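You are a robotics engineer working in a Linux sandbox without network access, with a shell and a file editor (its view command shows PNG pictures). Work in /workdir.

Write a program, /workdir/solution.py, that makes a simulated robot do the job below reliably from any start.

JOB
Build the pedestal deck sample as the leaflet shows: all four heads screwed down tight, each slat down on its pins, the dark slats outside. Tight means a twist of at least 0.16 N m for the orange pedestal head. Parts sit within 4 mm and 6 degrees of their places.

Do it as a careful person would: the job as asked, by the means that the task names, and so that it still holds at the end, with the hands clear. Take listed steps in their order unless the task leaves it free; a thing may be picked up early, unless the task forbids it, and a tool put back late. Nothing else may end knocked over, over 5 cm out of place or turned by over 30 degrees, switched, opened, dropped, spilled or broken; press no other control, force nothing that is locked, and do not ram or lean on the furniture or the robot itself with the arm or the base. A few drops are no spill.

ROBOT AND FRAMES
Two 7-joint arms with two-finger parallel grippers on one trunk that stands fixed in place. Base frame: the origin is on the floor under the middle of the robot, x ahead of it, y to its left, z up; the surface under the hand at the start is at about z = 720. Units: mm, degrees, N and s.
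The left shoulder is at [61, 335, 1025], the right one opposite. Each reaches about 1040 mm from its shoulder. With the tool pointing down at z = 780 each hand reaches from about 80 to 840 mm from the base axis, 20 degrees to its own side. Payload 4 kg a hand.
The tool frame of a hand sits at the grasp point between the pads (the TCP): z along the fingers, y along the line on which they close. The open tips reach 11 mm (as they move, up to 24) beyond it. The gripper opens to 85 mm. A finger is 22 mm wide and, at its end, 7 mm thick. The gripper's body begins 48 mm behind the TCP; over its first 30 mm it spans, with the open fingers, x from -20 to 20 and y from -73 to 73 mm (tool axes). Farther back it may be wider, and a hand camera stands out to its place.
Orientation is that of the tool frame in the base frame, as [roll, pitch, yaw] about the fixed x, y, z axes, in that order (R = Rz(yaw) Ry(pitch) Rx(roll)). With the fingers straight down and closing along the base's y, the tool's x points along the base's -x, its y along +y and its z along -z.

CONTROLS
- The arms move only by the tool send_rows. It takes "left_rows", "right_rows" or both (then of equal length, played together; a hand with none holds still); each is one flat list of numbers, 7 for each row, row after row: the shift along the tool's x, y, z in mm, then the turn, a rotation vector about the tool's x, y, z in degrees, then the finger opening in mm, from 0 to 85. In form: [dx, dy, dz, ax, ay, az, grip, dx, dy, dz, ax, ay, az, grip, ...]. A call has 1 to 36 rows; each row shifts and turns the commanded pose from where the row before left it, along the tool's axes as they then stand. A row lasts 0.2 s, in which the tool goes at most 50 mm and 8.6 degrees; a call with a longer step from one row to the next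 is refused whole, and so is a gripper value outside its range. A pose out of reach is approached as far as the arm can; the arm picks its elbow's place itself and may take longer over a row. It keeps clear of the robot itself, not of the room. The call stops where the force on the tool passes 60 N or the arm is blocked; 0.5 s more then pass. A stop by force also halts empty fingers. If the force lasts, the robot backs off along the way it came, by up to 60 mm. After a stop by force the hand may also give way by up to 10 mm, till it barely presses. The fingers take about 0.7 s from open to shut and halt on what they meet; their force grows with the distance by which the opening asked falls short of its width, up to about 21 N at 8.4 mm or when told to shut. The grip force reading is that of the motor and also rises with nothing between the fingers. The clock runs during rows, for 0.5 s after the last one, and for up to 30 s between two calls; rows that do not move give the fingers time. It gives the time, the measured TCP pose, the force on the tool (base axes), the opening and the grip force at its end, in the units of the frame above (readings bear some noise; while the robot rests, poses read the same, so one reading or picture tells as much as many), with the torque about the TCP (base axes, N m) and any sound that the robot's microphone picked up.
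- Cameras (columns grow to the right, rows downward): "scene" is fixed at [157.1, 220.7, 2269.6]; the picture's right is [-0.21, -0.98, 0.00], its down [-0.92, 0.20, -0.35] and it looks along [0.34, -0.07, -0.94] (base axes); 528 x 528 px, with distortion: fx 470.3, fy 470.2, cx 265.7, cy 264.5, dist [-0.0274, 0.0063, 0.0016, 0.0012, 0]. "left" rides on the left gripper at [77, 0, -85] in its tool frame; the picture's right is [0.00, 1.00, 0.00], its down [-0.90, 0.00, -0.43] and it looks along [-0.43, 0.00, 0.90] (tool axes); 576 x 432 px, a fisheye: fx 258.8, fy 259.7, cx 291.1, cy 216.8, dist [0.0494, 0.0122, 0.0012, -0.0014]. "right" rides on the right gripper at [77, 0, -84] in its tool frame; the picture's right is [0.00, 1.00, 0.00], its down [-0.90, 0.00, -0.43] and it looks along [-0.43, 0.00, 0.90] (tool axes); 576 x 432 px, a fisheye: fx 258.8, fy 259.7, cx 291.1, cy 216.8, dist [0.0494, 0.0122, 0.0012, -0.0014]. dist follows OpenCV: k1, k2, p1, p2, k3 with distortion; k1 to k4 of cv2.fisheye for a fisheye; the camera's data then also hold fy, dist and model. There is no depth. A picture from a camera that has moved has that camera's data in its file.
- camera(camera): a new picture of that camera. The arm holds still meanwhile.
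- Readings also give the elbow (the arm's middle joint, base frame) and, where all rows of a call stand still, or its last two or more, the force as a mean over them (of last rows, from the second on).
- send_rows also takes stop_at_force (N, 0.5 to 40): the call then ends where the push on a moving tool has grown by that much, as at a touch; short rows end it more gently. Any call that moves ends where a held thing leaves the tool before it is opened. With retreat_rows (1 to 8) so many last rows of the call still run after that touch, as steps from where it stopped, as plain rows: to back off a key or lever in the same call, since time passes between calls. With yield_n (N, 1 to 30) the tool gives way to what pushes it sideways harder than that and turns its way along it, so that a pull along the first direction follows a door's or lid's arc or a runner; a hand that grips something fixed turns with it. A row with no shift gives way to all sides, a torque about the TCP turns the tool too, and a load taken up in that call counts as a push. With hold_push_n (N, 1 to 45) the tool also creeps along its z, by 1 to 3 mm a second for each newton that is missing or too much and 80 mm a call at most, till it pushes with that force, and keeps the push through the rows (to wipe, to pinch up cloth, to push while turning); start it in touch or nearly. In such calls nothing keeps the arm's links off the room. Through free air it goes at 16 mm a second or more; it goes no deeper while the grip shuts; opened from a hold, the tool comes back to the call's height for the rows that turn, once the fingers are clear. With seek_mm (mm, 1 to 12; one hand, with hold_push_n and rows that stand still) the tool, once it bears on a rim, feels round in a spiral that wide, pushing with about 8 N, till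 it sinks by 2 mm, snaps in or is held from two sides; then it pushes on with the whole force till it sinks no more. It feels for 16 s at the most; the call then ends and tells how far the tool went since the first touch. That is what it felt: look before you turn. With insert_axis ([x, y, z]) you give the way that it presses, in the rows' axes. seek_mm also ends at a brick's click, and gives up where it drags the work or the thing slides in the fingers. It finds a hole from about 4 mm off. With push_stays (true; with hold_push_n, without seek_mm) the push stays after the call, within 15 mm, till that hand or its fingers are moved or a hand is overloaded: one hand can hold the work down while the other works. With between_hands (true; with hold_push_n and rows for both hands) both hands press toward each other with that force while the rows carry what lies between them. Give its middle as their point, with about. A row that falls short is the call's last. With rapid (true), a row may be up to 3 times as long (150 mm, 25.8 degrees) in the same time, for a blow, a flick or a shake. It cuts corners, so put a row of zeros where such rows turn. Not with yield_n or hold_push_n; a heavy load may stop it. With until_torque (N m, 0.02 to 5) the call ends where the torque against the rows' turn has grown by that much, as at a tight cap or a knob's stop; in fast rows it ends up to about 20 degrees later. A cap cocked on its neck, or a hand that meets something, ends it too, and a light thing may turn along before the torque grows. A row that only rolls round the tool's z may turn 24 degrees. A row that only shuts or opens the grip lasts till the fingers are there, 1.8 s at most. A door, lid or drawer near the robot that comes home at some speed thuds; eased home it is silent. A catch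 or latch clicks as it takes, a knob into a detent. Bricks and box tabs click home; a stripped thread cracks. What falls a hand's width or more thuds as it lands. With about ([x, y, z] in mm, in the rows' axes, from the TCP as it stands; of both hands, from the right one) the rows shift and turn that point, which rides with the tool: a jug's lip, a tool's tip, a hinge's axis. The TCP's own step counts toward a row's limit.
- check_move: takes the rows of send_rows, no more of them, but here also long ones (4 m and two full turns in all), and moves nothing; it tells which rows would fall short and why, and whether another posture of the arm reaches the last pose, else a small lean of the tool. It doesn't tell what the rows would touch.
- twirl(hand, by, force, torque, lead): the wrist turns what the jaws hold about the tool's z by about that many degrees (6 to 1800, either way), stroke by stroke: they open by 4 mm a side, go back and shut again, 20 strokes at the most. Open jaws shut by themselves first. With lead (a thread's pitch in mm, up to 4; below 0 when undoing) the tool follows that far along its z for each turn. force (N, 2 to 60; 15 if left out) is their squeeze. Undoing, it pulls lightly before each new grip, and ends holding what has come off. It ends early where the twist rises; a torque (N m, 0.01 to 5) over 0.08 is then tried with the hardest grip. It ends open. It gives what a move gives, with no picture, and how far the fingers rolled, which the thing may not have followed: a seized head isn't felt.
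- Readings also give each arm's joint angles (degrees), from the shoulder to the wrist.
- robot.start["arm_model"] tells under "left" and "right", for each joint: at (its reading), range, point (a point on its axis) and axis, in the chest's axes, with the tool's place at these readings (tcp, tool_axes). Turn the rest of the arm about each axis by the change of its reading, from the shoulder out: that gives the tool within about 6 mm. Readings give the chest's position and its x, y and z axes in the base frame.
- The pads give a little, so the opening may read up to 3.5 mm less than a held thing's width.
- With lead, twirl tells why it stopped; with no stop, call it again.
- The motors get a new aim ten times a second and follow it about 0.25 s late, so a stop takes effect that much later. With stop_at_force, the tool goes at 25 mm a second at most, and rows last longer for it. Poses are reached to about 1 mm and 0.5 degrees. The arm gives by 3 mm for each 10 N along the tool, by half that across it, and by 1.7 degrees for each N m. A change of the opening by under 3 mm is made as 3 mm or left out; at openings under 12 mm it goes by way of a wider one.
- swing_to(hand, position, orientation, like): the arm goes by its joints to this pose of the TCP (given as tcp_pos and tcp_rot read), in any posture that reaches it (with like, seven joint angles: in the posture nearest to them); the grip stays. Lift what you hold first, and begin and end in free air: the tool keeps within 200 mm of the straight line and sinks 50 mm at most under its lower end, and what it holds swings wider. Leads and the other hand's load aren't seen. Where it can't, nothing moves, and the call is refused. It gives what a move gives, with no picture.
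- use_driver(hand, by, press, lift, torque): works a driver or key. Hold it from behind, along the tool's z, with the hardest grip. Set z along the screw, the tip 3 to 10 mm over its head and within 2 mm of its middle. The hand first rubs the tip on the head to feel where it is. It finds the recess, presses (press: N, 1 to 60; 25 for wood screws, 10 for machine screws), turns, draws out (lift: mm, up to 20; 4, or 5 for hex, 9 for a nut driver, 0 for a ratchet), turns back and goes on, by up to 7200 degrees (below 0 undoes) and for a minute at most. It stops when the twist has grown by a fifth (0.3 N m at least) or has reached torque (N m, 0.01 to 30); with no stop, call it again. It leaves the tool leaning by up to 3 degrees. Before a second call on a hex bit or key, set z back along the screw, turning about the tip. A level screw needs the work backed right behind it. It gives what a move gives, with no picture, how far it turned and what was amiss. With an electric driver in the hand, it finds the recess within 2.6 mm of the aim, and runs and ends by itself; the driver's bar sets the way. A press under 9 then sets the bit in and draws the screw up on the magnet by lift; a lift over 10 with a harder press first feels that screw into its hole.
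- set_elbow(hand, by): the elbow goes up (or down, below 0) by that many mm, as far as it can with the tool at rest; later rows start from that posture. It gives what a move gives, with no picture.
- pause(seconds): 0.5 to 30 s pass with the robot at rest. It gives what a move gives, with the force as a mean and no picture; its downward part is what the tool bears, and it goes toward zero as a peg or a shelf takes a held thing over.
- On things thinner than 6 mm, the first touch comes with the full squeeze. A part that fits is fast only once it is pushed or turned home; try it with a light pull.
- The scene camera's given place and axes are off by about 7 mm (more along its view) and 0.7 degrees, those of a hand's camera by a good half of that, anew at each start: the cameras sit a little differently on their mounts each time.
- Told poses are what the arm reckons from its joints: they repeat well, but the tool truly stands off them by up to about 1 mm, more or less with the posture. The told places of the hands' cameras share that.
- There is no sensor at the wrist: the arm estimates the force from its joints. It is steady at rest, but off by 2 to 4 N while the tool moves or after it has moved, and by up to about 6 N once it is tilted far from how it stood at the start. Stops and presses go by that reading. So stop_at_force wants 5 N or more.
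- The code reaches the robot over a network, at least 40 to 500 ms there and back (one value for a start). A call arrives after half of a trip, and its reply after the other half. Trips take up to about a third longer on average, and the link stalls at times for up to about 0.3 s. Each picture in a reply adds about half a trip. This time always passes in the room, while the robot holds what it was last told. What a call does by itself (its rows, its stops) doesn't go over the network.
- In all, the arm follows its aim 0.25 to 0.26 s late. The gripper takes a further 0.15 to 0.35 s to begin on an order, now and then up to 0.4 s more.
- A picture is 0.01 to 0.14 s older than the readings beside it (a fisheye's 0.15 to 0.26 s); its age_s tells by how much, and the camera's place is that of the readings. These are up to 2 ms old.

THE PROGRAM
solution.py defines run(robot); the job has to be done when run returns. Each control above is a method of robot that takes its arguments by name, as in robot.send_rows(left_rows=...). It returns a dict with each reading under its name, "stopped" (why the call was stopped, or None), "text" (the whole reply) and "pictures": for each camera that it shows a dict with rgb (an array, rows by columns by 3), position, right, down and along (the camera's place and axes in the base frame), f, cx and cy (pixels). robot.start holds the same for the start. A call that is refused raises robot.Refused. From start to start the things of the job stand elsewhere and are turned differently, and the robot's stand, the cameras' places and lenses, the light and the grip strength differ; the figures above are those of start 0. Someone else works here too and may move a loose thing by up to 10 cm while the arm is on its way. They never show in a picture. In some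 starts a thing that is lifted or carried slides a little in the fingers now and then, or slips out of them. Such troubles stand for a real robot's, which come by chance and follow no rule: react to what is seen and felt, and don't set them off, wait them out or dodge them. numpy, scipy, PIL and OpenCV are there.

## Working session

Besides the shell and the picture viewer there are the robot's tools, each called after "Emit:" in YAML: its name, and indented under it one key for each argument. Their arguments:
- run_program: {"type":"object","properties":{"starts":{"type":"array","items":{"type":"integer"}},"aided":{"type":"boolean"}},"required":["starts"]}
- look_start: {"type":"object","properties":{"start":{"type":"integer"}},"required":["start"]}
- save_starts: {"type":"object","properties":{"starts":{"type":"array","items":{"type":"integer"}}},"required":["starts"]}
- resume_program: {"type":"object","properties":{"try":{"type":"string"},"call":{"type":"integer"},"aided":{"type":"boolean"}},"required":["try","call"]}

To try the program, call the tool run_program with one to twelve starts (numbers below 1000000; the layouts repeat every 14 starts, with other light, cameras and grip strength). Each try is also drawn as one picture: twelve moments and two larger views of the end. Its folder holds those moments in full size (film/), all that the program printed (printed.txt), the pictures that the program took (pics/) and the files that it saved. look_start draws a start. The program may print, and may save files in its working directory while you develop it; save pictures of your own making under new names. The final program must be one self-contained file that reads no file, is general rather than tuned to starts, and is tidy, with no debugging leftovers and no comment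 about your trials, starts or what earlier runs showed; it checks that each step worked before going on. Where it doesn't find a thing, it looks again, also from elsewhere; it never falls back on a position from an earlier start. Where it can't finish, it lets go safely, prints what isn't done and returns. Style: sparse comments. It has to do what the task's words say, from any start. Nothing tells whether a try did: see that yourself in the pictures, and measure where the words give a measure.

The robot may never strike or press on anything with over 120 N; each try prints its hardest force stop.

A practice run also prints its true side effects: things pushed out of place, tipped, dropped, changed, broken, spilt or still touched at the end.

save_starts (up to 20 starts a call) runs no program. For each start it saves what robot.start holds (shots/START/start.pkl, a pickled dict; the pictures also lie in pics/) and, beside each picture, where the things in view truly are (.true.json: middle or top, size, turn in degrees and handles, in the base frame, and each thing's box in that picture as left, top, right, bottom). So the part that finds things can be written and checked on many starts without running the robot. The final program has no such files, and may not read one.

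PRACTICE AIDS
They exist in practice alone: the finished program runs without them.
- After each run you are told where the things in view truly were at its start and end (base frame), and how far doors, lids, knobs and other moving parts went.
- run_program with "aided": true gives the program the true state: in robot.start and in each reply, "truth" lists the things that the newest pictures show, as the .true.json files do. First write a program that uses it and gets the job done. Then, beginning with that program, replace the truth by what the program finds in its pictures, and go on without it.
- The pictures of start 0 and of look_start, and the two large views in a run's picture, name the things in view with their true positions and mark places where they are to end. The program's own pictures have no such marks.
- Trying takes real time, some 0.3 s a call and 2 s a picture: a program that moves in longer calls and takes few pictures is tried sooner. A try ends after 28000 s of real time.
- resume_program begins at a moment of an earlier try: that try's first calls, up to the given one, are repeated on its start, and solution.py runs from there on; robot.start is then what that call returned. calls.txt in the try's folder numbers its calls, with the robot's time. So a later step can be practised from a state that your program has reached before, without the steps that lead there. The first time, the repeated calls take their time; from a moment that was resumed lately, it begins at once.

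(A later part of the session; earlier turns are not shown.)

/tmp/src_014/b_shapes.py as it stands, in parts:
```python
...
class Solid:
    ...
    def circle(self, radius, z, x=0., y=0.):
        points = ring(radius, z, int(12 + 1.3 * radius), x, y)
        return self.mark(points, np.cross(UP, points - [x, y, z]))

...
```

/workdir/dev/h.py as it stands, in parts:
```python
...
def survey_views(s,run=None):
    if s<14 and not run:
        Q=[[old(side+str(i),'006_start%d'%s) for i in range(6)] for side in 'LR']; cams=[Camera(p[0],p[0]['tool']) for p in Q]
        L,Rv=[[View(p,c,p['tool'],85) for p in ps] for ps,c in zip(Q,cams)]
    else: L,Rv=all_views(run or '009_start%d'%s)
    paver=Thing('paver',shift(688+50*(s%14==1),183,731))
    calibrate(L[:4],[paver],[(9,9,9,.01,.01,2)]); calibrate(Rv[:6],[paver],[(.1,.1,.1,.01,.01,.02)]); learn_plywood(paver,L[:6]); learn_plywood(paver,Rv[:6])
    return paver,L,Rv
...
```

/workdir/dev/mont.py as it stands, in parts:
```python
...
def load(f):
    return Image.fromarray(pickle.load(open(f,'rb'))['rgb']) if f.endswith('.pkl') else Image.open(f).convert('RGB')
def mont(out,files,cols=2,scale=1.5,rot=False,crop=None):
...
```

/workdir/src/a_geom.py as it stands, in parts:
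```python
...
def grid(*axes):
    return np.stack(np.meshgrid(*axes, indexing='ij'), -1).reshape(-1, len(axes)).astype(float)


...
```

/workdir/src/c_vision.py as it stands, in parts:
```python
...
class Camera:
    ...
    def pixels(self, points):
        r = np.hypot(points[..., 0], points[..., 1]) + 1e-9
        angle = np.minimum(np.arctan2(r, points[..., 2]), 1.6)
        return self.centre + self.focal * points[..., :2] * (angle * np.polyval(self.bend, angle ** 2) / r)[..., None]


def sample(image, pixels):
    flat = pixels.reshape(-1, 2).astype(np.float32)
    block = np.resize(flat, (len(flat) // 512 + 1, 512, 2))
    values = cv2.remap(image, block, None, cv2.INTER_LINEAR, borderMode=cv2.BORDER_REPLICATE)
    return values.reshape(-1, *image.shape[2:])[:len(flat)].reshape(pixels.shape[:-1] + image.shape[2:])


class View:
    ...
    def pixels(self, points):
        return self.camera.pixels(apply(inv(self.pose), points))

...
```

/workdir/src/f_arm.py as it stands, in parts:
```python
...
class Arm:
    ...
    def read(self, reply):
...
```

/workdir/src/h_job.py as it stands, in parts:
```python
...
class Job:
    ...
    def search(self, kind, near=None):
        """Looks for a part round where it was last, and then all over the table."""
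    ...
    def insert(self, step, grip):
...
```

```bash
cd /workdir; cat dev/ev.sh dev/lg.sh; grep -n "STEP ('rim'" runs/017_start12/dbg.txt; awk '/STEP \(.rim/{f=1} f' runs/017_start12/dbg.txt | cut -c1-190 | head -60
```

```text
# ev RUN FROM TO : events only
awk -v a=$2 -v b=$3 '/^#/{n=substr($1,2)+0; on=(n>=a&&n<=b); if(last){print last; last=""}; if(on&&($3~/^(!!|STEP|INJECTED|grasp|touch|press|drag|hand_over|set_down|untangle)$/))print; next} {if(on&&n>26)last=$0}' /workdir/runs/$1/dbg.txt | sed -E 's/ +/ /g; s/\[ /[/g; s/ \]/]/g; s/, /,/g; s/ t[0-9]+ / /' | cut -c1-130
# lg RUN FROM TO [short]
awk -v a=$2 -v b=$3 -v s=$4 '/^#/{n=substr($1,2)+0; if(n>=a&&n<=b&&(!s||($3!="l"&&$3!="r"&&$3!="track_deck"&&$4!="done")||/STOP|heard/))print}' /workdir/runs/$1/dbg.txt | sed -E 's/ +/ /g; s/\[ /[/g; s/ \]/]/g; s/, /,/g; s/: the force on the tool.*/ force/; s/ \((left|right) hand\)//' | cut -c1-190
515:#401 t998 STEP ('rim', 114.0, 0)
#401 t998 STEP ('rim', 114.0, 0)
#402 t1002     l 14 to [696.9 686.5 845.6] err [ 1.  -0.5  0.9] 0.2 gap 28.4 F [-0.3, -0.4, -1.2] j [-33  31  78  22] t -0.06
#403 t1002   still_there merit 0.97 moved [-0.   0.1 -0. ] [-0.  0. -0.]; rim at [668.6 686.  754.7] yaw -0.2 lean 0.5 | err [ 0.6 -2.   0.7] yaw -0.2 tilt 0
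#404 t1007     l 16 to [696.9 686.1 780.5] err [ 0.6 -0.2  0.3] 0.2 gap 28.4 F [0.3, -0.4, 0.9] j [-34  36  70  21] t 0.08
#405 t1007   still_there merit 0.90 moved [ 0.1 -0.2 -0.2] [ 0.   0.1 -0. ]; rim at [668.8 685.8 754.6] yaw -0.3 lean 0.5 | err [ 0.8 -2.2  0.6] yaw -0.3 tilt 0
#406 t1009     l 2 to [696.9 686.1 780.5] err [ 0.7 -0.3  0.7] 0.2 gap 12.0 F [0.4, -0.4, 1.5] j [-34  36  70  21] t 0.05
#406 t1009   grasp left True gap 12.0 of 12 tilt 8
#407 t1010     l 5 to [697.6 685.8 797.2] err [ 0.7 -0.4  0.3] 0.0 gap 12.0 F [0.8, -0.2, -0.9] j [-34  35  72  21] t 0.05
#407 t1010   pick done
#408 t1013 !! travel a rim left the fingers
#409 t1016     l 10 to [688.9 581.4 951.8] err [-0.1 -0.2 -0.1] 0.2 gap 85.2 F [0.8, 1.4, -2.1] j [-42  27  96  87] t -0.02
#411 t1019     l 14 to [676.6 613.5 951.8] err [ 0.6 -0.   0.4] 0.1 gap 85.2 F [0.7, -0.4, 0.4] j [-30  30  92  -8] t 0.05
#413 t1023     l 14 to [660.3 643.7 951.8] err [ 0.1 -0.7  0.7] 0.4 gap 85.2 F [1.1, -0.8, -0.4] j [ -18   29   92 -101] t 0.02
#414 t1023   still_there merit 0.83 moved [-1.3  0.3  0.3] [-0.1 -0.1  0. ]; sand at [672.4 456.1 740.8] yaw -0.2 lean 0.0 | err [-0.6 -1.9 -0.2] yaw -0.2 tilt 0
#414 t1023   still_there merit 0.44 moved [-0.  -0.2  0.3] [ 0.  -0.  -0.1]; sand at [673.1 615.4 740.5] yaw -0.2 lean 0.0 | err [ 0.1 -1.6 -0.5] yaw -0.2 tilt 0
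#414 t1023   still_there merit 0.97 moved [-0.1  0.5  0.4] [0.2 0.  0. ]; walnut at [673.3 536.3 740.8] yaw -0.2 lean 0.3 | err [ 0.3 -1.7 -0.2] yaw -0.2 tilt 0
#414 t1023   still_there merit 0.83 moved [ 0.  -0.   0.5] [0.2 0.  0. ]; rim at [668.9 731.  755.4] yaw -0.2 lean 0.2 | err [ 0.9 -2.   1.4] yaw -0.2 tilt 0
#414 t1023   take_stock 
      rim at [668.9 731.  755.4] yaw -0.2 lean 0.2 | err [ 0.9 -2.   1.4] yaw -0.2 tilt 0
      rim at [676.8 652.  749.3] yaw -0.2 lean 52.9 | err [ 0.8 -1.   0.3] yaw -0.2 tilt 54
#414 t1023   search done
#415 t1042     l 16 to [676.8 651.  826.9] err [-0.3 -0.1 -0.6] 0.1 gap 0.0 F [-0.3, 1.4, 0.5] j [-35  33  82  17] t 0.06
#416 t1044     l 5 to [676.8 651.  806.9] err [-0.5 -0.2 -0.4] 0.2 gap 0.0 F [-0.6, 1.1, 0.2] j [-35  35  80  17] t 0.16
#417 t1048     l 18 to [676.8 651.  774.9] err [-0.2  1.   8.6] 0.3 gap 0.0 F [-0.3, 1.2, 0.6] j [-34  36  78  16] t -0.01 STOP row 16 (left hand): the force on the tool changed by as muc
#418 t1052     l 15 to [688.8 681.6 783.5] err [  0.1  -1.7 -20.6] 0.2 gap 0.0 F [-1.6, 0.7, 0.3] j [-33  21  83  23] t 0.1
#419 t1054     l 2 to [688.9 679.9 802.9] err [-0.1  0.  -0.9] 0.0 gap 0.0 F [1.5, 1.2, -1.1] j [-33  18  88  24] t 0.01
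#419 t1054 !! fit_part a rim lies awkwardly
#420 t1056     l 11 to [680.4 614.5 951.6] err [0.  1.  0.6] 0.2 gap 85.2 F [1.4, -0.4, -0.3] j [-40  28  94  88] t 0.02
#422 t1061     l 13 to [670.  647.5 951.8] err [ 0.1 -0.2  0.5] 0.2 gap 85.2 F [-0.1, -0.7, 0.5] j [-29  25  94  -7] t -0.01
#424 t1065     l 13 to [648.9 674.9 951.6] err [-0.3  0.7  0.3] 0.3 gap 85.2 F [-0.8, -0.2, 0.1] j [ -18   28   91 -101] t 0.05
#425 t1065   still_there merit 0.80 moved [0.2 0.1 0.5] [-0.  -0.1  0. ]; sand at [672.5 456.2 741.3] yaw -0.1 lean 0.1 | err [-0.5 -1.8  0.3] yaw -0.1 tilt 0
#425 t1065   still_there merit 0.43 moved [ 0.1 -3.2  0.3] [-0.  -0.   0.1]; sand at [673.2 612.2 740.8] yaw -0.1 lean 0.1 | err [ 0.2 -1.8 -0.2] yaw -0.1 tilt 0
#425 t1065   still_there merit 0.97 moved [ 0.2 -0.5 -0.2] [ 0.3  0.  -0. ]; walnut at [673.5 535.8 740.7] yaw -0.2 lean 0.6 | err [ 0.5 -2.2 -0.3] yaw -0.2 tilt 0
#425 t1065   still_there merit 0.88 moved [0.4 0.  0.3] [ 0.1 -0.   0. ]; rim at [669.3 731.  755.8] yaw -0.2 lean 0.4 | err [ 1.3 -2.   1.8] yaw -0.2 tilt 0
#425 t1065   take_stock 
      rim at [669.3 731.  755.8] yaw -0.2 lean 0.4 | err [ 1.3 -2.   1.8] yaw -0.2 tilt 0
      rim at [676.9 651.3 748.9] yaw -0.2 lean 55.4 | err [-0.1 -1.7  0.9] yaw -0.2 tilt 58
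#425 t1065   search done
#426 t1083     l 17 to [676.9 650.3 826. ] err [-0.9  0.1 -0.1] 0.2 gap 0.0 F [1.4, -0.4, -0.5] j [-36  34  82  17] t -0.01
#427 t1085     l 5 to [676.9 650.3 806. ] err [-0.1  0.2  0.1] 0.2 gap 0.0 F [0.8, -0.4, 0.6] j [-35  35  80  17] t 0.15
#428 t1089     l 18 to [676.9 650.3 774. ] err [0.4 1.8 7.6] 0.4 gap 0.0 F [-0.7, -0.3, 2.4] j [-34  36  77  16] t 0.04 STOP row 18 (left hand): the force on the tool changed by as muc
#429 t1092     l 15 to [689.5 681.7 781.6] err [  0.2   0.3 -20.8] 0.1 gap 0.0 F [-2.3, -0.6, 2.4] j [-34  22  82  22] t 0.08
#430 t1094     l 2 to [689.7 682.  800.8] err [ 0.4 -0.5 -0.3] 0.1 gap 0.0 F [0.5, -1.1, -0.4] j [-34  19  86  23] t 0.1
#430 t1094 !! fit_part a rim lies awkwardly
#431 t1097     l 11 to [680.4 613.7 951.6] err [-0.   0.2 -0.3] 0.4 gap 85.2 F [-0.5, 0.4, -0.5] j [-41  29  93  87] t 0.01
#433 t1100     l 13 to [670.1 646.8 951.8] err [ 0.2  0.3 -0.3] 0.3 gap 85.2 F [0.2, -0.2, 0.5] j [-31  24  95  -7] t 0.0
#435 t1104     l 13 to [649.  674.2 951.6] err [ 1.  -0.1 -0.7] 0.1 gap 85.2 F [0.2, 0.0, 0.4] j [ -20   28   92 -102] t 0.09
#436 t1104   still_there merit 0.80 moved [0.  0.5 0.3] [ 0. -0. -0.]; sand at [672.5 456.7 741.6] yaw -0.1 lean 0.1 | err [-0.5 -1.3  0.6] yaw -0.1 tilt 0
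#436 t1104   still_there merit 0.38 moved [0. 0. 0.] [ 0. -0. -0.]; sand at [673.2 612.2 740.8] yaw -0.1 lean 0.1 | err [ 0.2 -1.8 -0.2] yaw -0.1 tilt 0
#436 t1104   still_there merit 0.97 moved [-0.2  0.3 -0.1] [ 0.3  0.  -0. ]; walnut at [673.3 536.  740.6] yaw -0.3 lean 0.8 | err [ 0.3 -2.  -0.4] yaw -0.3 tilt 0
#436 t1104   still_there merit 0.90 moved [-0.2  0.2  0.2] [ 0.2 -0.1 -0.1]; rim at [669.  731.1 755.9] yaw -0.3 lean 0.6 | err [ 1.  -1.9  1.9] yaw -0.3 tilt 0
#436 t1104   take_stock 
      rim at [669.  731.1 755.9] yaw -0.3 lean 0.6 | err [ 1.  -1.9  1.9] yaw -0.3 tilt 0
      rim at [676.9 651.4 749. ] yaw -0.2 lean 55.0 | err [-0.1 -1.6  1. ] yaw -0.2 tilt 58
#436 t1104   still_there merit 0.88 moved [-0.1  0.2  0.1] [-0.  -0.  -0.1]; sand at [673.1 612.4 740.9] yaw -0.2 lean 0.1 | err [ 0.1 -1.6 -0.1] yaw -0.2 tilt 0
#436 t1104   search done
#437 t1129     l 17 to [676.9 650.5 826.3] err [-0.2 -0.5 -0.1] 0.2 gap 0.0 F [-0.6, -0.4, 1.7] j [-35  33  83  17] t 0.03
#438 t1131     l 5 to [676.9 650.5 806.3] err [-0.5 -0.6  0.5] 0.2 gap 0.0 F [1.3, -0.5, 2.0] j [-35  35  80  17] t 0.06
#439 t1135     l 18 to [676.9 650.5 774.3] err [-0.1  0.9  7.3] 0.3 gap 0.0 F [-0.1, 0.6, 2.4] j [-34  36  77  16] t 0.15 STOP row 18 (left hand): the force on the tool changed by as muc
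#440 t1139     l 15 to [689.  681.  781.6] err [  0.5   0.3 -20.5] 0.1 gap 0.0 F [-1.8, -0.5, 1.5] j [-33  22  82  23] t 0.02
```

```bash
cd /workdir; for r in 66 67; do echo == $r; grep -B12 -A3 'cannot be seated' runs/017_start$r/dbg.txt | cut -c1-190; done
```

```text
== 66
#456 t1161     l 15 to [701.7 537.6 764.3] err [ 1.6 -0.2 -0.1] 0.4 gap 64.7 F [-0.9, 1.4, 1.9] j [-29  45  70   6] t 0.09
#457 t1161   still_there merit 0.93 moved [ 0.1 -0.3  0.2] [-0.  -0.  -0.1]; walnut at [673.8 537.4 740.7] yaw -0.1 lean 0.1 | err [ 0.8 -0.6 -0.3] yaw -0.1 tilt 0
#458 t1164     l 2 to [701.7 537.6 764.3] err [ 1.6 -0.3 -0.1] 0.4 gap 48.0 F [-0.6, 1.0, 1.4] j [-29  46  70   6] t -0.03
#458 t1164   grasp left True gap 48.0 of 48 tilt 0
#459 t1165     l 5 to [703.3 537.3 780.2] err [ 2.1 -0.5 -0.5] 0.1 gap 48.0 F [-0.7, 0.8, -1.8] j [-29  44  72   6] t 0.08
#459 t1165   pick done
#460 t1170     l 17 to [761.9 212.7 887. ] err [ 0.7 -0.6  0.4] 0.3 gap 48.0 F [-0.2, 0.3, -0.5] j [ -15   17   93 -102] t -0.17
#461 t1170   measure_hold merit 0.89 moved [ 0.7 -0.5  1.8] [-0.2 -1.1 -0. ]; walnut at [763.8 181.9 865.7] yaw 90.2 lean 1.8 | err [ 0.8 -1.1  1.7] yaw 0.2 tilt 1
#461 t1170   track_deck [688.5 181.9 730.3] 0.51
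#462 t1172     l 5 to [765.6 213.9 870.2] err [ 0.4 -0.1  0.8] 0.3 gap 48.0 F [-0.5, 0.8, 0.6] j [ -15   17   91 -102] t 0.08
#463 t1172   measure_hold merit 0.91 moved [ 0.  -0.8  4.2] [-0.1 -0.3 -0.1]; walnut at [767.3 182.4 854.1] yaw 90.4 lean 1.3 | err [ 0.3 -1.6  5.1] yaw -0.6 tilt 1
#463 t1172   track_deck [688.5 182.  730.2] 0.42
#463 t1172 !! insert a walnut cannot be seated as it is held
#464 t1177     l 16 to [685.9 518.9 797.8] err [ 1.  -0.8  0.2] 0.2 gap 48.0 F [-0.9, 0.1, -1.8] j [-18  51  69 -80] t -0.07
#465 t1181     l 18 to [685.9 518.9 755.8] err [1.6 0.3 8.5] 0.1 gap 48.0 F [-0.7, 0.3, 2.1] j [-16  52  66 -80] t 0.12 STOP row 16 (left hand): the force on the tool changed by as muc
#466 t1183     l 2 to [687.5 519.2 764.3] err [-0.7 -0.8  0. ] 0.0 gap 62.4 F [-0.2, 0.6, 1.7] j [-16  52  65 -80] t 0.07
== 67
#485 t1133     l 15 to [666.6 541.3 763.7] err [-1.3 -0.6 -0.8] 0.3 gap 64.0 F [-0.7, 0.7, 1.2] j [-23  58  63   5] t 0.12
#486 t1133   still_there merit 0.93 moved [-0.1 -0.4 -0. ] [-0.  0.  0.]; walnut at [638.5 540.1 739.9] yaw 1.9 lean 0.1 | err [-0.5  1.1 -1.1] yaw -0.1 tilt 0
#487 t1135     l 2 to [666.6 541.3 763.7] err [-1.3 -0.6 -0.4] 0.3 gap 48.0 F [-1.7, -1.2, -1.4] j [-22  58  63   5] t 0.03
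#487 t1135   grasp left True gap 48.0 of 48 tilt 0
#488 t1137     l 5 to [665.3 540.7 779.3] err [-1.2  0.  -0.7] 0.1 gap 48.0 F [-0.7, -1.9, -3.1] j [-23  58  64   5] t 0.02
#488 t1137   pick done
#489 t1141     l 18 to [762.2 212.5 885.9] err [ 0.5 -0.8 -0.6] 0.0 gap 48.0 F [-2.0, -0.5, -1.4] j [  -5   17   93 -100] t 0.12
#490 t1141   measure_hold merit 0.87 moved [ 0.5 -0.7  1.9] [-0.  -0.2 -0.3]; walnut at [763.7 184.2 863.8] yaw 89.9 lean 1.0 | err [0.7 0.2 0.8] yaw -0.1 tilt 1
#490 t1141   track_deck [688.  184.6 729.2] 0.30
#491 t1143     l 5 to [765.1 213.2 869.4] err [-0.1 -0.1 -0.5] 0.4 gap 48.0 F [0.4, -0.3, -0.3] j [  -5   16   92 -101] t -0.04
#492 t1143   measure_hold merit 0.89 moved [ 0.5 -0.9  3.3] [-0.1 -1.  -0.3]; walnut at [766.5 184.4 850.8] yaw 90.1 lean 1.2 | err [ 1.5 -0.6  3.8] yaw 0.1 tilt 1
#492 t1143   track_deck [687.8 184.6 729.2] 0.34
#492 t1143 !! insert a walnut cannot be seated as it is held
#493 t1148     l 17 to [684.8 516.9 797.5] err [-0.8 -0.8 -0.1] 0.2 gap 48.0 F [-0.9, -0.6, -2.6] j [ -9  53  67 -77] t 0.14
#494 t1151     l 18 to [684.8 516.9 755.5] err [-1.8  0.9  9.8] 0.2 gap 48.0 F [-0.6, -0.7, -1.3] j [ -8  54  64 -77] t 0.0 STOP row 14 (left hand): the force on the tool changed by as muc
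#495 t1153     l 2 to [683.  517.8 765.3] err [ 0.9 -1.1  0. ] 0.1 gap 62.4 F [-1.0, -0.6, 1.1] j [ -8  54  64 -77] t 0.07
```

```bash
cd /workdir; export OMP_NUM_THREADS=1 OPENBLAS_NUM_THREADS=1; (nohup python3 dev/rp.py 017_start12 017_start13 017_start46 017_start63 017_start64 > /tmp/rp1.txt 2>&1 &); (nohup python3 dev/rp.py 017_start66 017_start67 017_start45 017_start48 017_start43 > /tmp/rp2.txt 2>&1 &); ls runs/017_start12/pics | sed -n 75,90p; cat dev/mont.py; grep -h measure_hold runs/017_*/dbg.txt | sed -E 's/ +/ /g; s/\[ /[/g; s/ \]/]/g' | python3 -c "
import sys,re,numpy as np,collections
D=collections.defaultdict(list)
for l in sys.stdin:
    m=re.search(r'merit (\S+) moved \[(.*?)\] \[(.*?)\]; (\w+) at .* err \[(.*?)\]',l)
    if m: D[m[4]].append([float(m[1])]+[float(x) for k in (2,3,5) for x in m[k].split()])
np.set_printoptions(precision=1,suppress=True,linewidth=200)
for k,v in D.items():
    v=np.array(v); print(k,len(v),'err mean',v[:,7:].mean(0),'sd',v[:,7:].std(0),'max',np.abs(v[:,7:]).max(0))
    for r in v:
        if np.abs(r[1:4]).max()>2.5 or np.abs(r[7:]).max()>2.5 or np.abs(r[4:7]).max()>3: print('    ',r)
"
```

```text
273_right.json
273_right.png
280_left.json
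280_left.png
282_left.json
282_left.png
287_left.json
287_left.png
291_left.json
291_left.png
295_left.json
295_left.png
299_left.json
299_left.png
303_left.json
303_left.png
import sys,pickle
from PIL import Image
def load(f):
    return Image.fromarray(pickle.load(open(f,'rb'))['rgb']) if f.endswith('.pkl') else Image.open(f).convert('RGB')
def mont(out,files,cols=2,scale=1.5,rot=False,crop=None):
    ims=[load(f) if isinstance(f,str) else Image.fromarray(f) for f in files]
    if crop: ims=[i.crop(crop) for i in ims]
    if rot: ims=[i.rotate(180) for i in ims]
    ims=[i.resize((int(i.width*scale),int(i.height*scale)),Image.LANCZOS) for i in ims]
    w=max(i.width for i in ims);h=max(i.height for i in ims)
    m=Image.new('RGB',(w*min(cols,len(ims)),h*((len(ims)+cols-1)//cols)))
    for k,i in enumerate(ims): m.paste(i,(k%cols*w,k//cols*h))
    m.save(out)
head 68 err mean [-0.1  0.2 -0.2] sd [1.3 2.4 0.6] max [10.6 19.3  2. ]
     [  0.8  -0.4  -0.  -10.6  -0.1  -0.3  -0.    0.7  -0.5   0.5]
     [  0.9   3.6   1.1 -12.4  -0.1   0.8  -0.   -0.1   0.1   0.5]
     [  0.8   1.1   0.1 -11.1  -0.1   1.   -0.    0.3   0.6  -0.3]
     [ 0.8  0.4 -0.4 -2.6  0.1 -0.6  0.   0.4  0.9  0.2]
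     [  0.7   0.4  -0.9  -0.8   0.    4.8  -0.  -10.6  19.3   2. ]
pad 110 err mean [-0.6  0.2 -1.2] sd [0.5 0.7 0.8] max [1.6 2.  3.9]
     [ 0.7 -0.3  0.1 -0.3 -0.1  0.8 -0.  -1.1  0.6 -2.7]
     [ 0.7 -0.   0.1  0.4 -0.1  4.2  0.  -0.9  0.6 -1.4]
     [ 0.7 -1.6  1.  -4.4  0.   4.1 -0.  -1.4  1.2 -3.9]
     [ 0.8  0.1 -0.1  0.7  0.  -0.6  0.  -0.6  0.9 -3.5]
     [ 0.9 -2.5  0.7 -1.1  0.  -7.4  0.  -0.3  0.8 -0.7]
     [ 0.8 -0.3  0.2 -0.8 -0.   0.8 -0.  -0.3  0.8 -2.7]
     [ 0.8 -0.4  0.2 -0.6 -0.   0.6  0.  -1.2  2.  -2.8]
     [ 0.8 -0.1  0.  -0.1 -0.  -0.1 -0.  -0.7  1.4 -2.6]
joist 28 err mean [-0.3  0.4 -0.1] sd [0.5 1.6 1.6] max [1.3 8.  7.1]
     [ 0.9  0.1 -0.   0.  -0.1 -0.2  0.2 -0.5  8.  -7.1]
     [ 0.6  1.   0.  -3.5 -0.  -2.7 -0.2 -0.  -0.7 -3.1]
rim 26 err mean [ 0.  -0.4  0.4] sd [0.4 0.9 1.6] max [0.9 2.3 4.7]
     [ 0.8 -0.  -1.1  0.8 -0.   0.9 -0.3  0.1 -0.9  3.4]
     [ 0.8  0.  -0.1  0.5 -0.   0.6 -0.  -0.1 -1.6  4.7]
     [ 0.8 -0.2 -1.3 -0.2  0.1  0.6 -0.2  0.  -1.3  4.1]
sand 23 err mean [-0.2 -0.3 -0.3] sd [0.3 0.7 0.7] max [0.8 1.5 1.3]
walnut 49 err mean [ 0.2 -0.4  0.7] sd [0.4 0.8 2. ] max [1.5 2.1 6.4]
     [ 0.6 -0.1  0.2  3.5 -0.   2.6  0.1 -0.2 -0.1  2.5]
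     [ 0.7  0.2 -0.8  3.6 -0.1 -1.7 -0.1  0.9 -1.4  4.9]
     [ 0.9  0.5 -0.7  2.6 -0.1 -1.1 -0.4  0.8 -0.6  0.7]
     [ 0.8 -0.2 -0.6  3.3  0.1 -1.2  0.2  0.1 -1.5  4.1]
     [ 0.8  0.1 -0.6  3.2 -0.1 -1.5  0.   0.1 -0.8  3.8]
     [ 0.8 -0.4  1.1 -6.7  0.1  1.5  0.2 -0.2 -0.6 -3.6]
     [ 0.9  1.1  0.2  1.   0.1 -0.3  0.2  0.3  0.8  2.8]
     [ 0.9  0.3 -1.   3.3 -0.2  0.1 -0.1  0.4 -2.1  4.4]
     [ 0.9  0.7 -0.6  2.  -0.2  0.1 -0.1  1.2 -1.9  6.4]
     [ 0.9  0.4 -0.5  2.3 -0.1  0.2 -0.   0.7 -1.7  2.8]
     [ 0.9  0.  -0.8  4.2 -0.1 -0.3 -0.1  0.3 -1.6  5.1]
     [ 0.9  0.5 -0.9  3.3 -0.1 -1.  -0.3  1.5 -0.6  3.8]
```

```bash
cd /workdir; ls runs/017_start12/pics | grep png | awk -F_ '$1>400 && $1<430' ; python3 -c "
import sys; sys.path.insert(0,'dev')
from mont import mont
import glob
mont('/tmp/m.png',[f'runs/017_start12/pics/{n}_left.png' for n in (403,410,412,414)],2,1.3)"
```

```text
402_left.png
407_left.png
409_left.png
411_left.png
413_left.png
415_left.png
419_left.png
424_left.png
426_left.png
429_left.pngTraceback (most recent call last):
  File "<string>", line 5, in <module>
    mont('/tmp/m.png',[f'runs/017_start12/pics/{n}_left.png' for n in (403,410,412,414)],2,1.3)
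    ~~~~^^^^^^^^^^^^^^^^^^^^^^^^^^^^^^^^^^^^^^^^^^^^^^^^^^^^^^^^^^^^^^^^^^^^^^^^^^^^^^^^^^^^^^^
  File "/workdir/dev/mont.py", line 6, in mont
    ims=[load(f) if isinstance(f,str) else Image.fromarray(f) for f in files]
         ~~~~^^^
  File "/workdir/dev/mont.py", line 4, in load
    return Image.fromarray(pickle.load(open(f,'rb'))['rgb']) if f.endswith('.pkl') else Image.open(f).convert('RGB')
                                                                                        ~~~~~~~~~~^^^
    fp = builtins.open(filename, "rb")
FileNotFoundError: [Errno 2] No such file or directory: 'runs/017_start12/pics/403_left.png'
```

View /tmp/m.png

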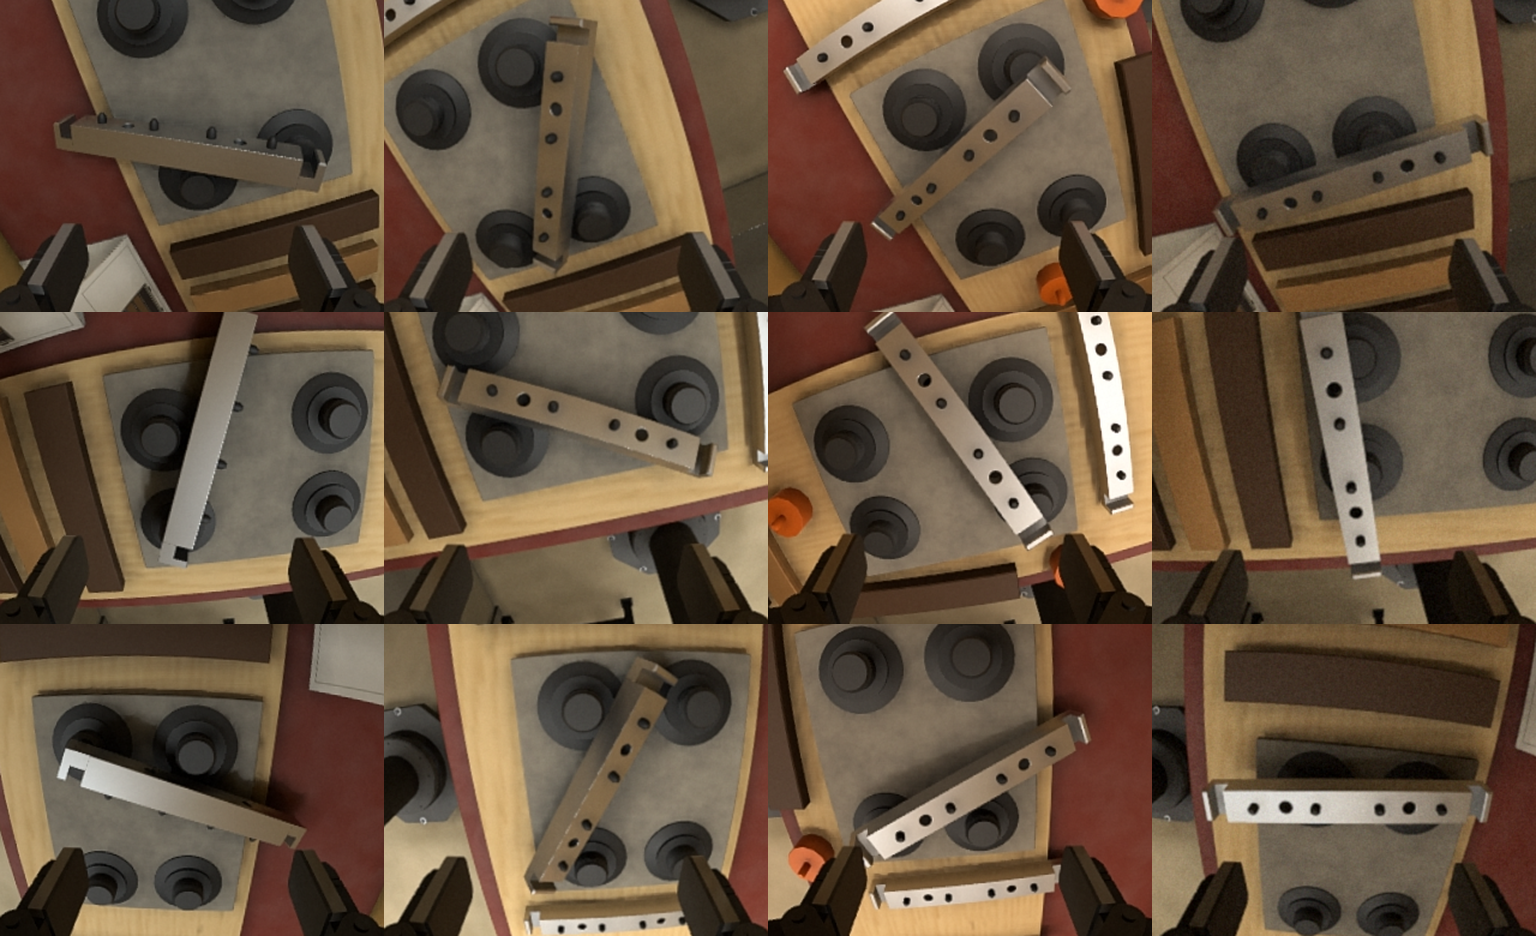

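```bash
cd /workdir; python3 -c "
import sys; sys.path.insert(0,'dev')
from mont import mont
mont('/tmp/m.png',[f'runs/017_start12/pics/{n}_left.png' for n in (402,409,411,413)],2,1.3)"
```

```text
(no output)
```

View /tmp/m.png

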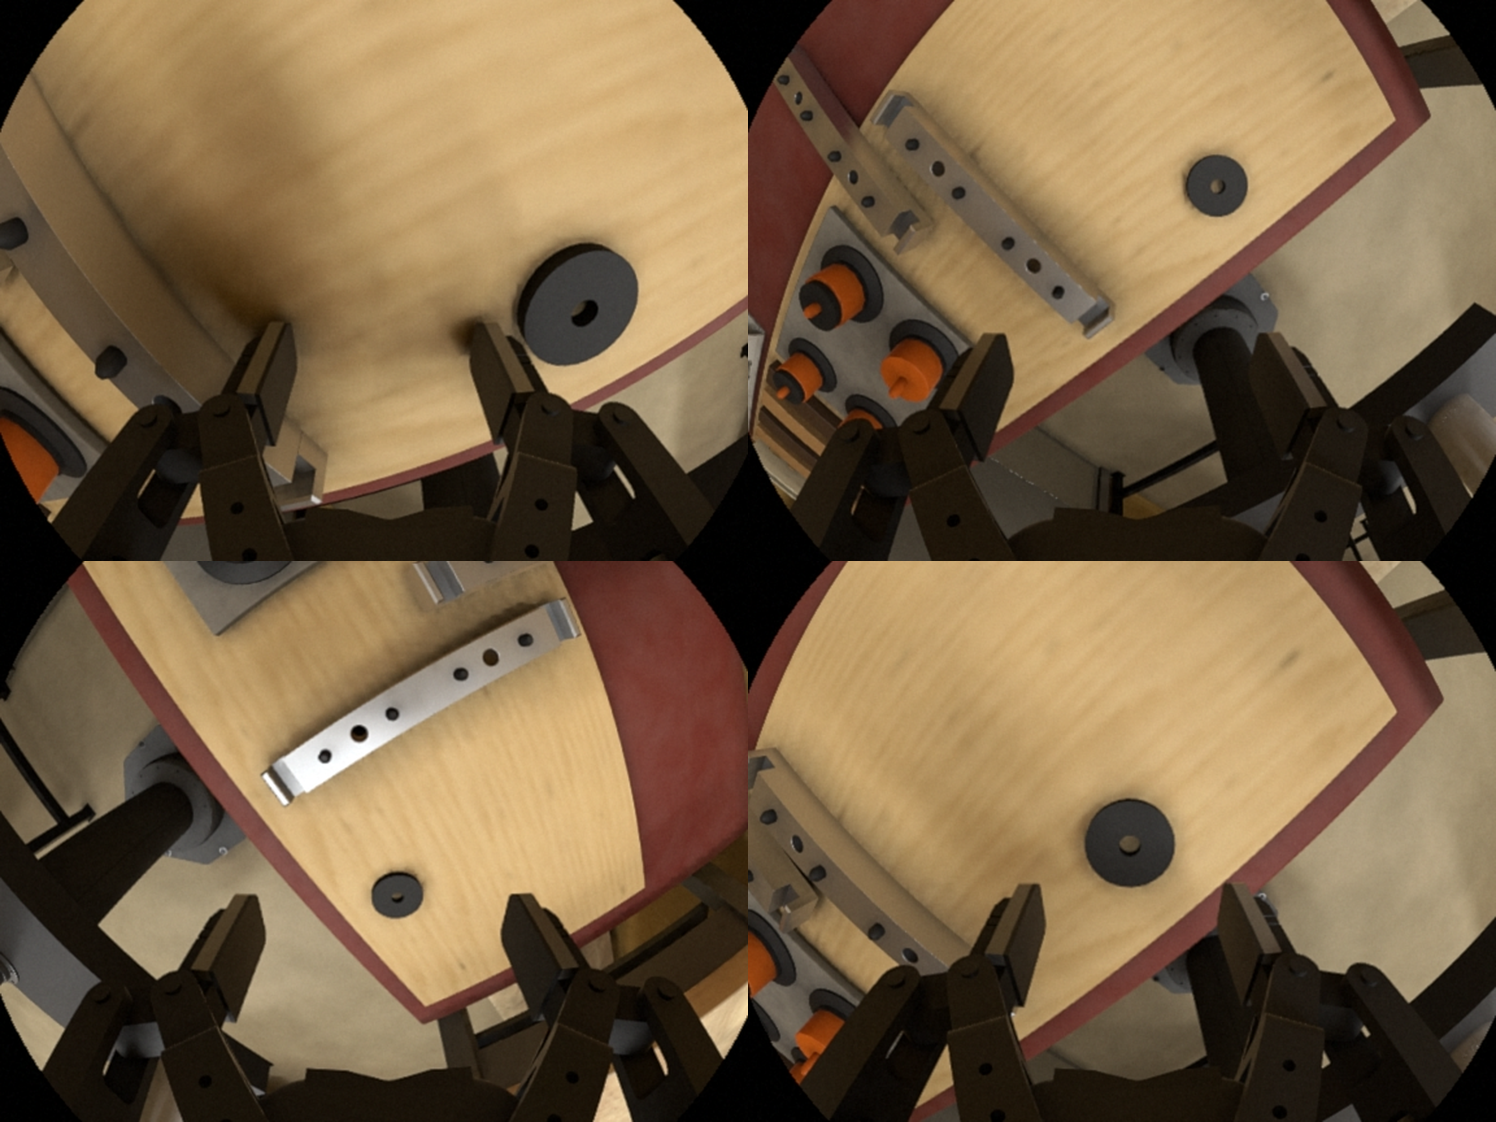

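```bash
cd /workdir; cat > dev/pic.py <<'EOF'
# python3 dev/pic.py RUN N... : pictures by call number
import sys,pickle; sys.path.insert(0,'dev')
from mont import mont
f=open(f'runs/{sys.argv[1]}/rec.pkl','rb'); want=list(map(int,sys.argv[2:])); ims=[]
for i in range(max(want)+1):
    n,k,o=pickle.load(f)
    if i in want: ims.append(o['pictures'][k['camera']]['rgb'])
mont('/tmp/m.png',ims,2 if len(ims)<5 else 3,1.1 if len(ims)<5 else .8)
EOF
python3 dev/pic.py 017_start12 403 410 412 414
```

```text
(no output)
```

View /tmp/m.png

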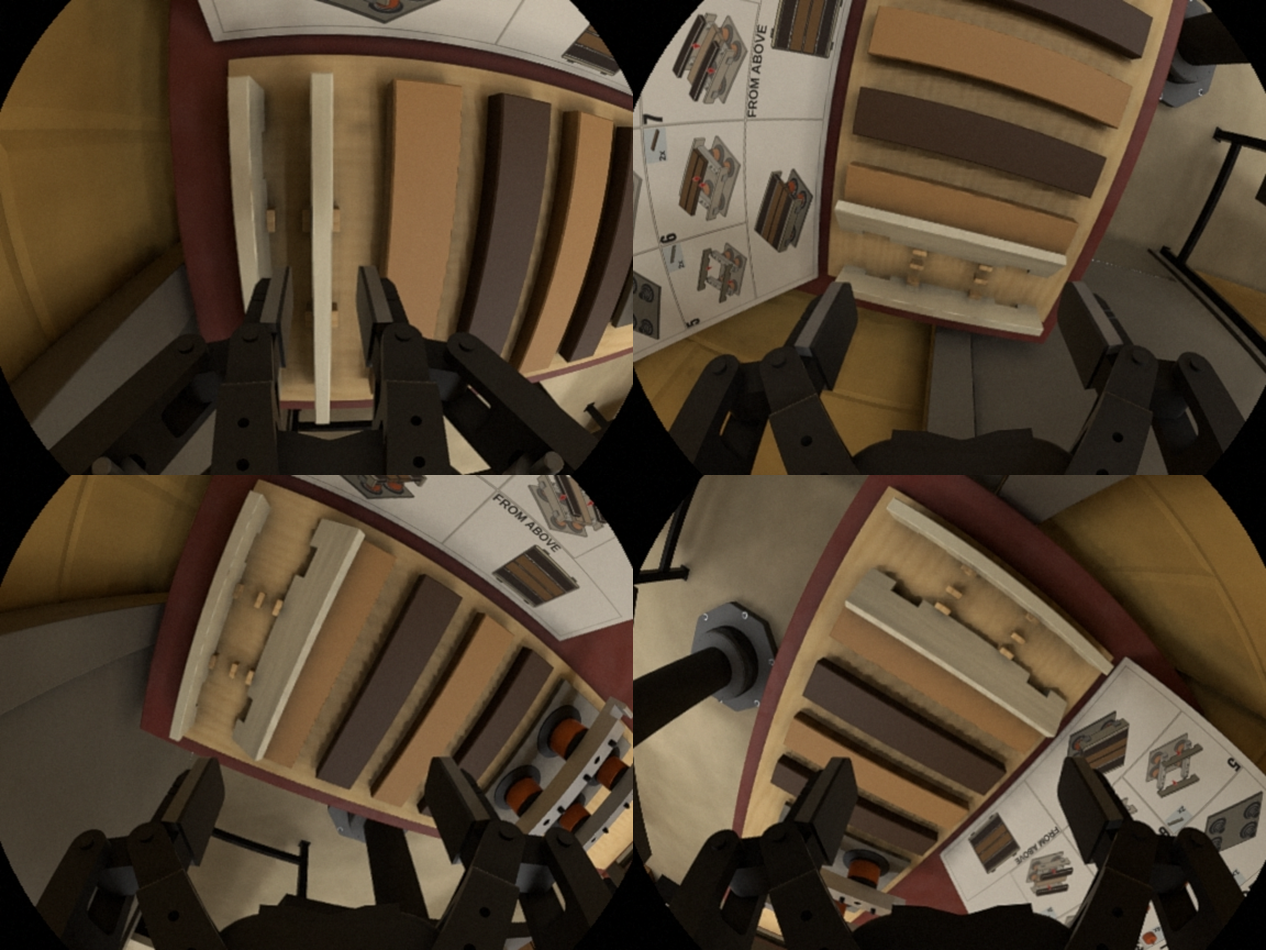

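```bash
cd /workdir; export OMP_NUM_THREADS=1 OPENBLAS_NUM_THREADS=1; cat /tmp/rp1.txt /tmp/rp2.txt; cat > /tmp/t.py <<'EOF'
exec(open('dev/h.py').read())
paver,L,R=survey_views(12,'017_start12')
V=[v for v in L if v.n in (403,410,412,414)]
ims=[]
for z in (731,743,749):
  for v in V:
    xs=np.arange(668-70,668+70,.4); ys=np.arange(686-30,686+70,.4)
    im=sample(v.image,v.pixels(grid(xs,ys,[z]))).reshape(len(xs),len(ys),3)
    im=np.clip((im+1.5*im.mean(2,keepdims=True))/2.5*1.5,0,255).astype(np.uint8).copy()
    for x in range(-60,61,10):
        for y in range(-20,61,10): cv2.circle(im,(int((y+30)/.4),int((x+70)/.4)),1,(0,0,255) if x and y else (255,0,0),-1)
    ims.append(np.ascontiguousarray(im.transpose(1,0,2)))
mont('/tmp/m.png',ims,4,1.1)
EOF
python3 /tmp/t.py
```

```text
(no output)
```

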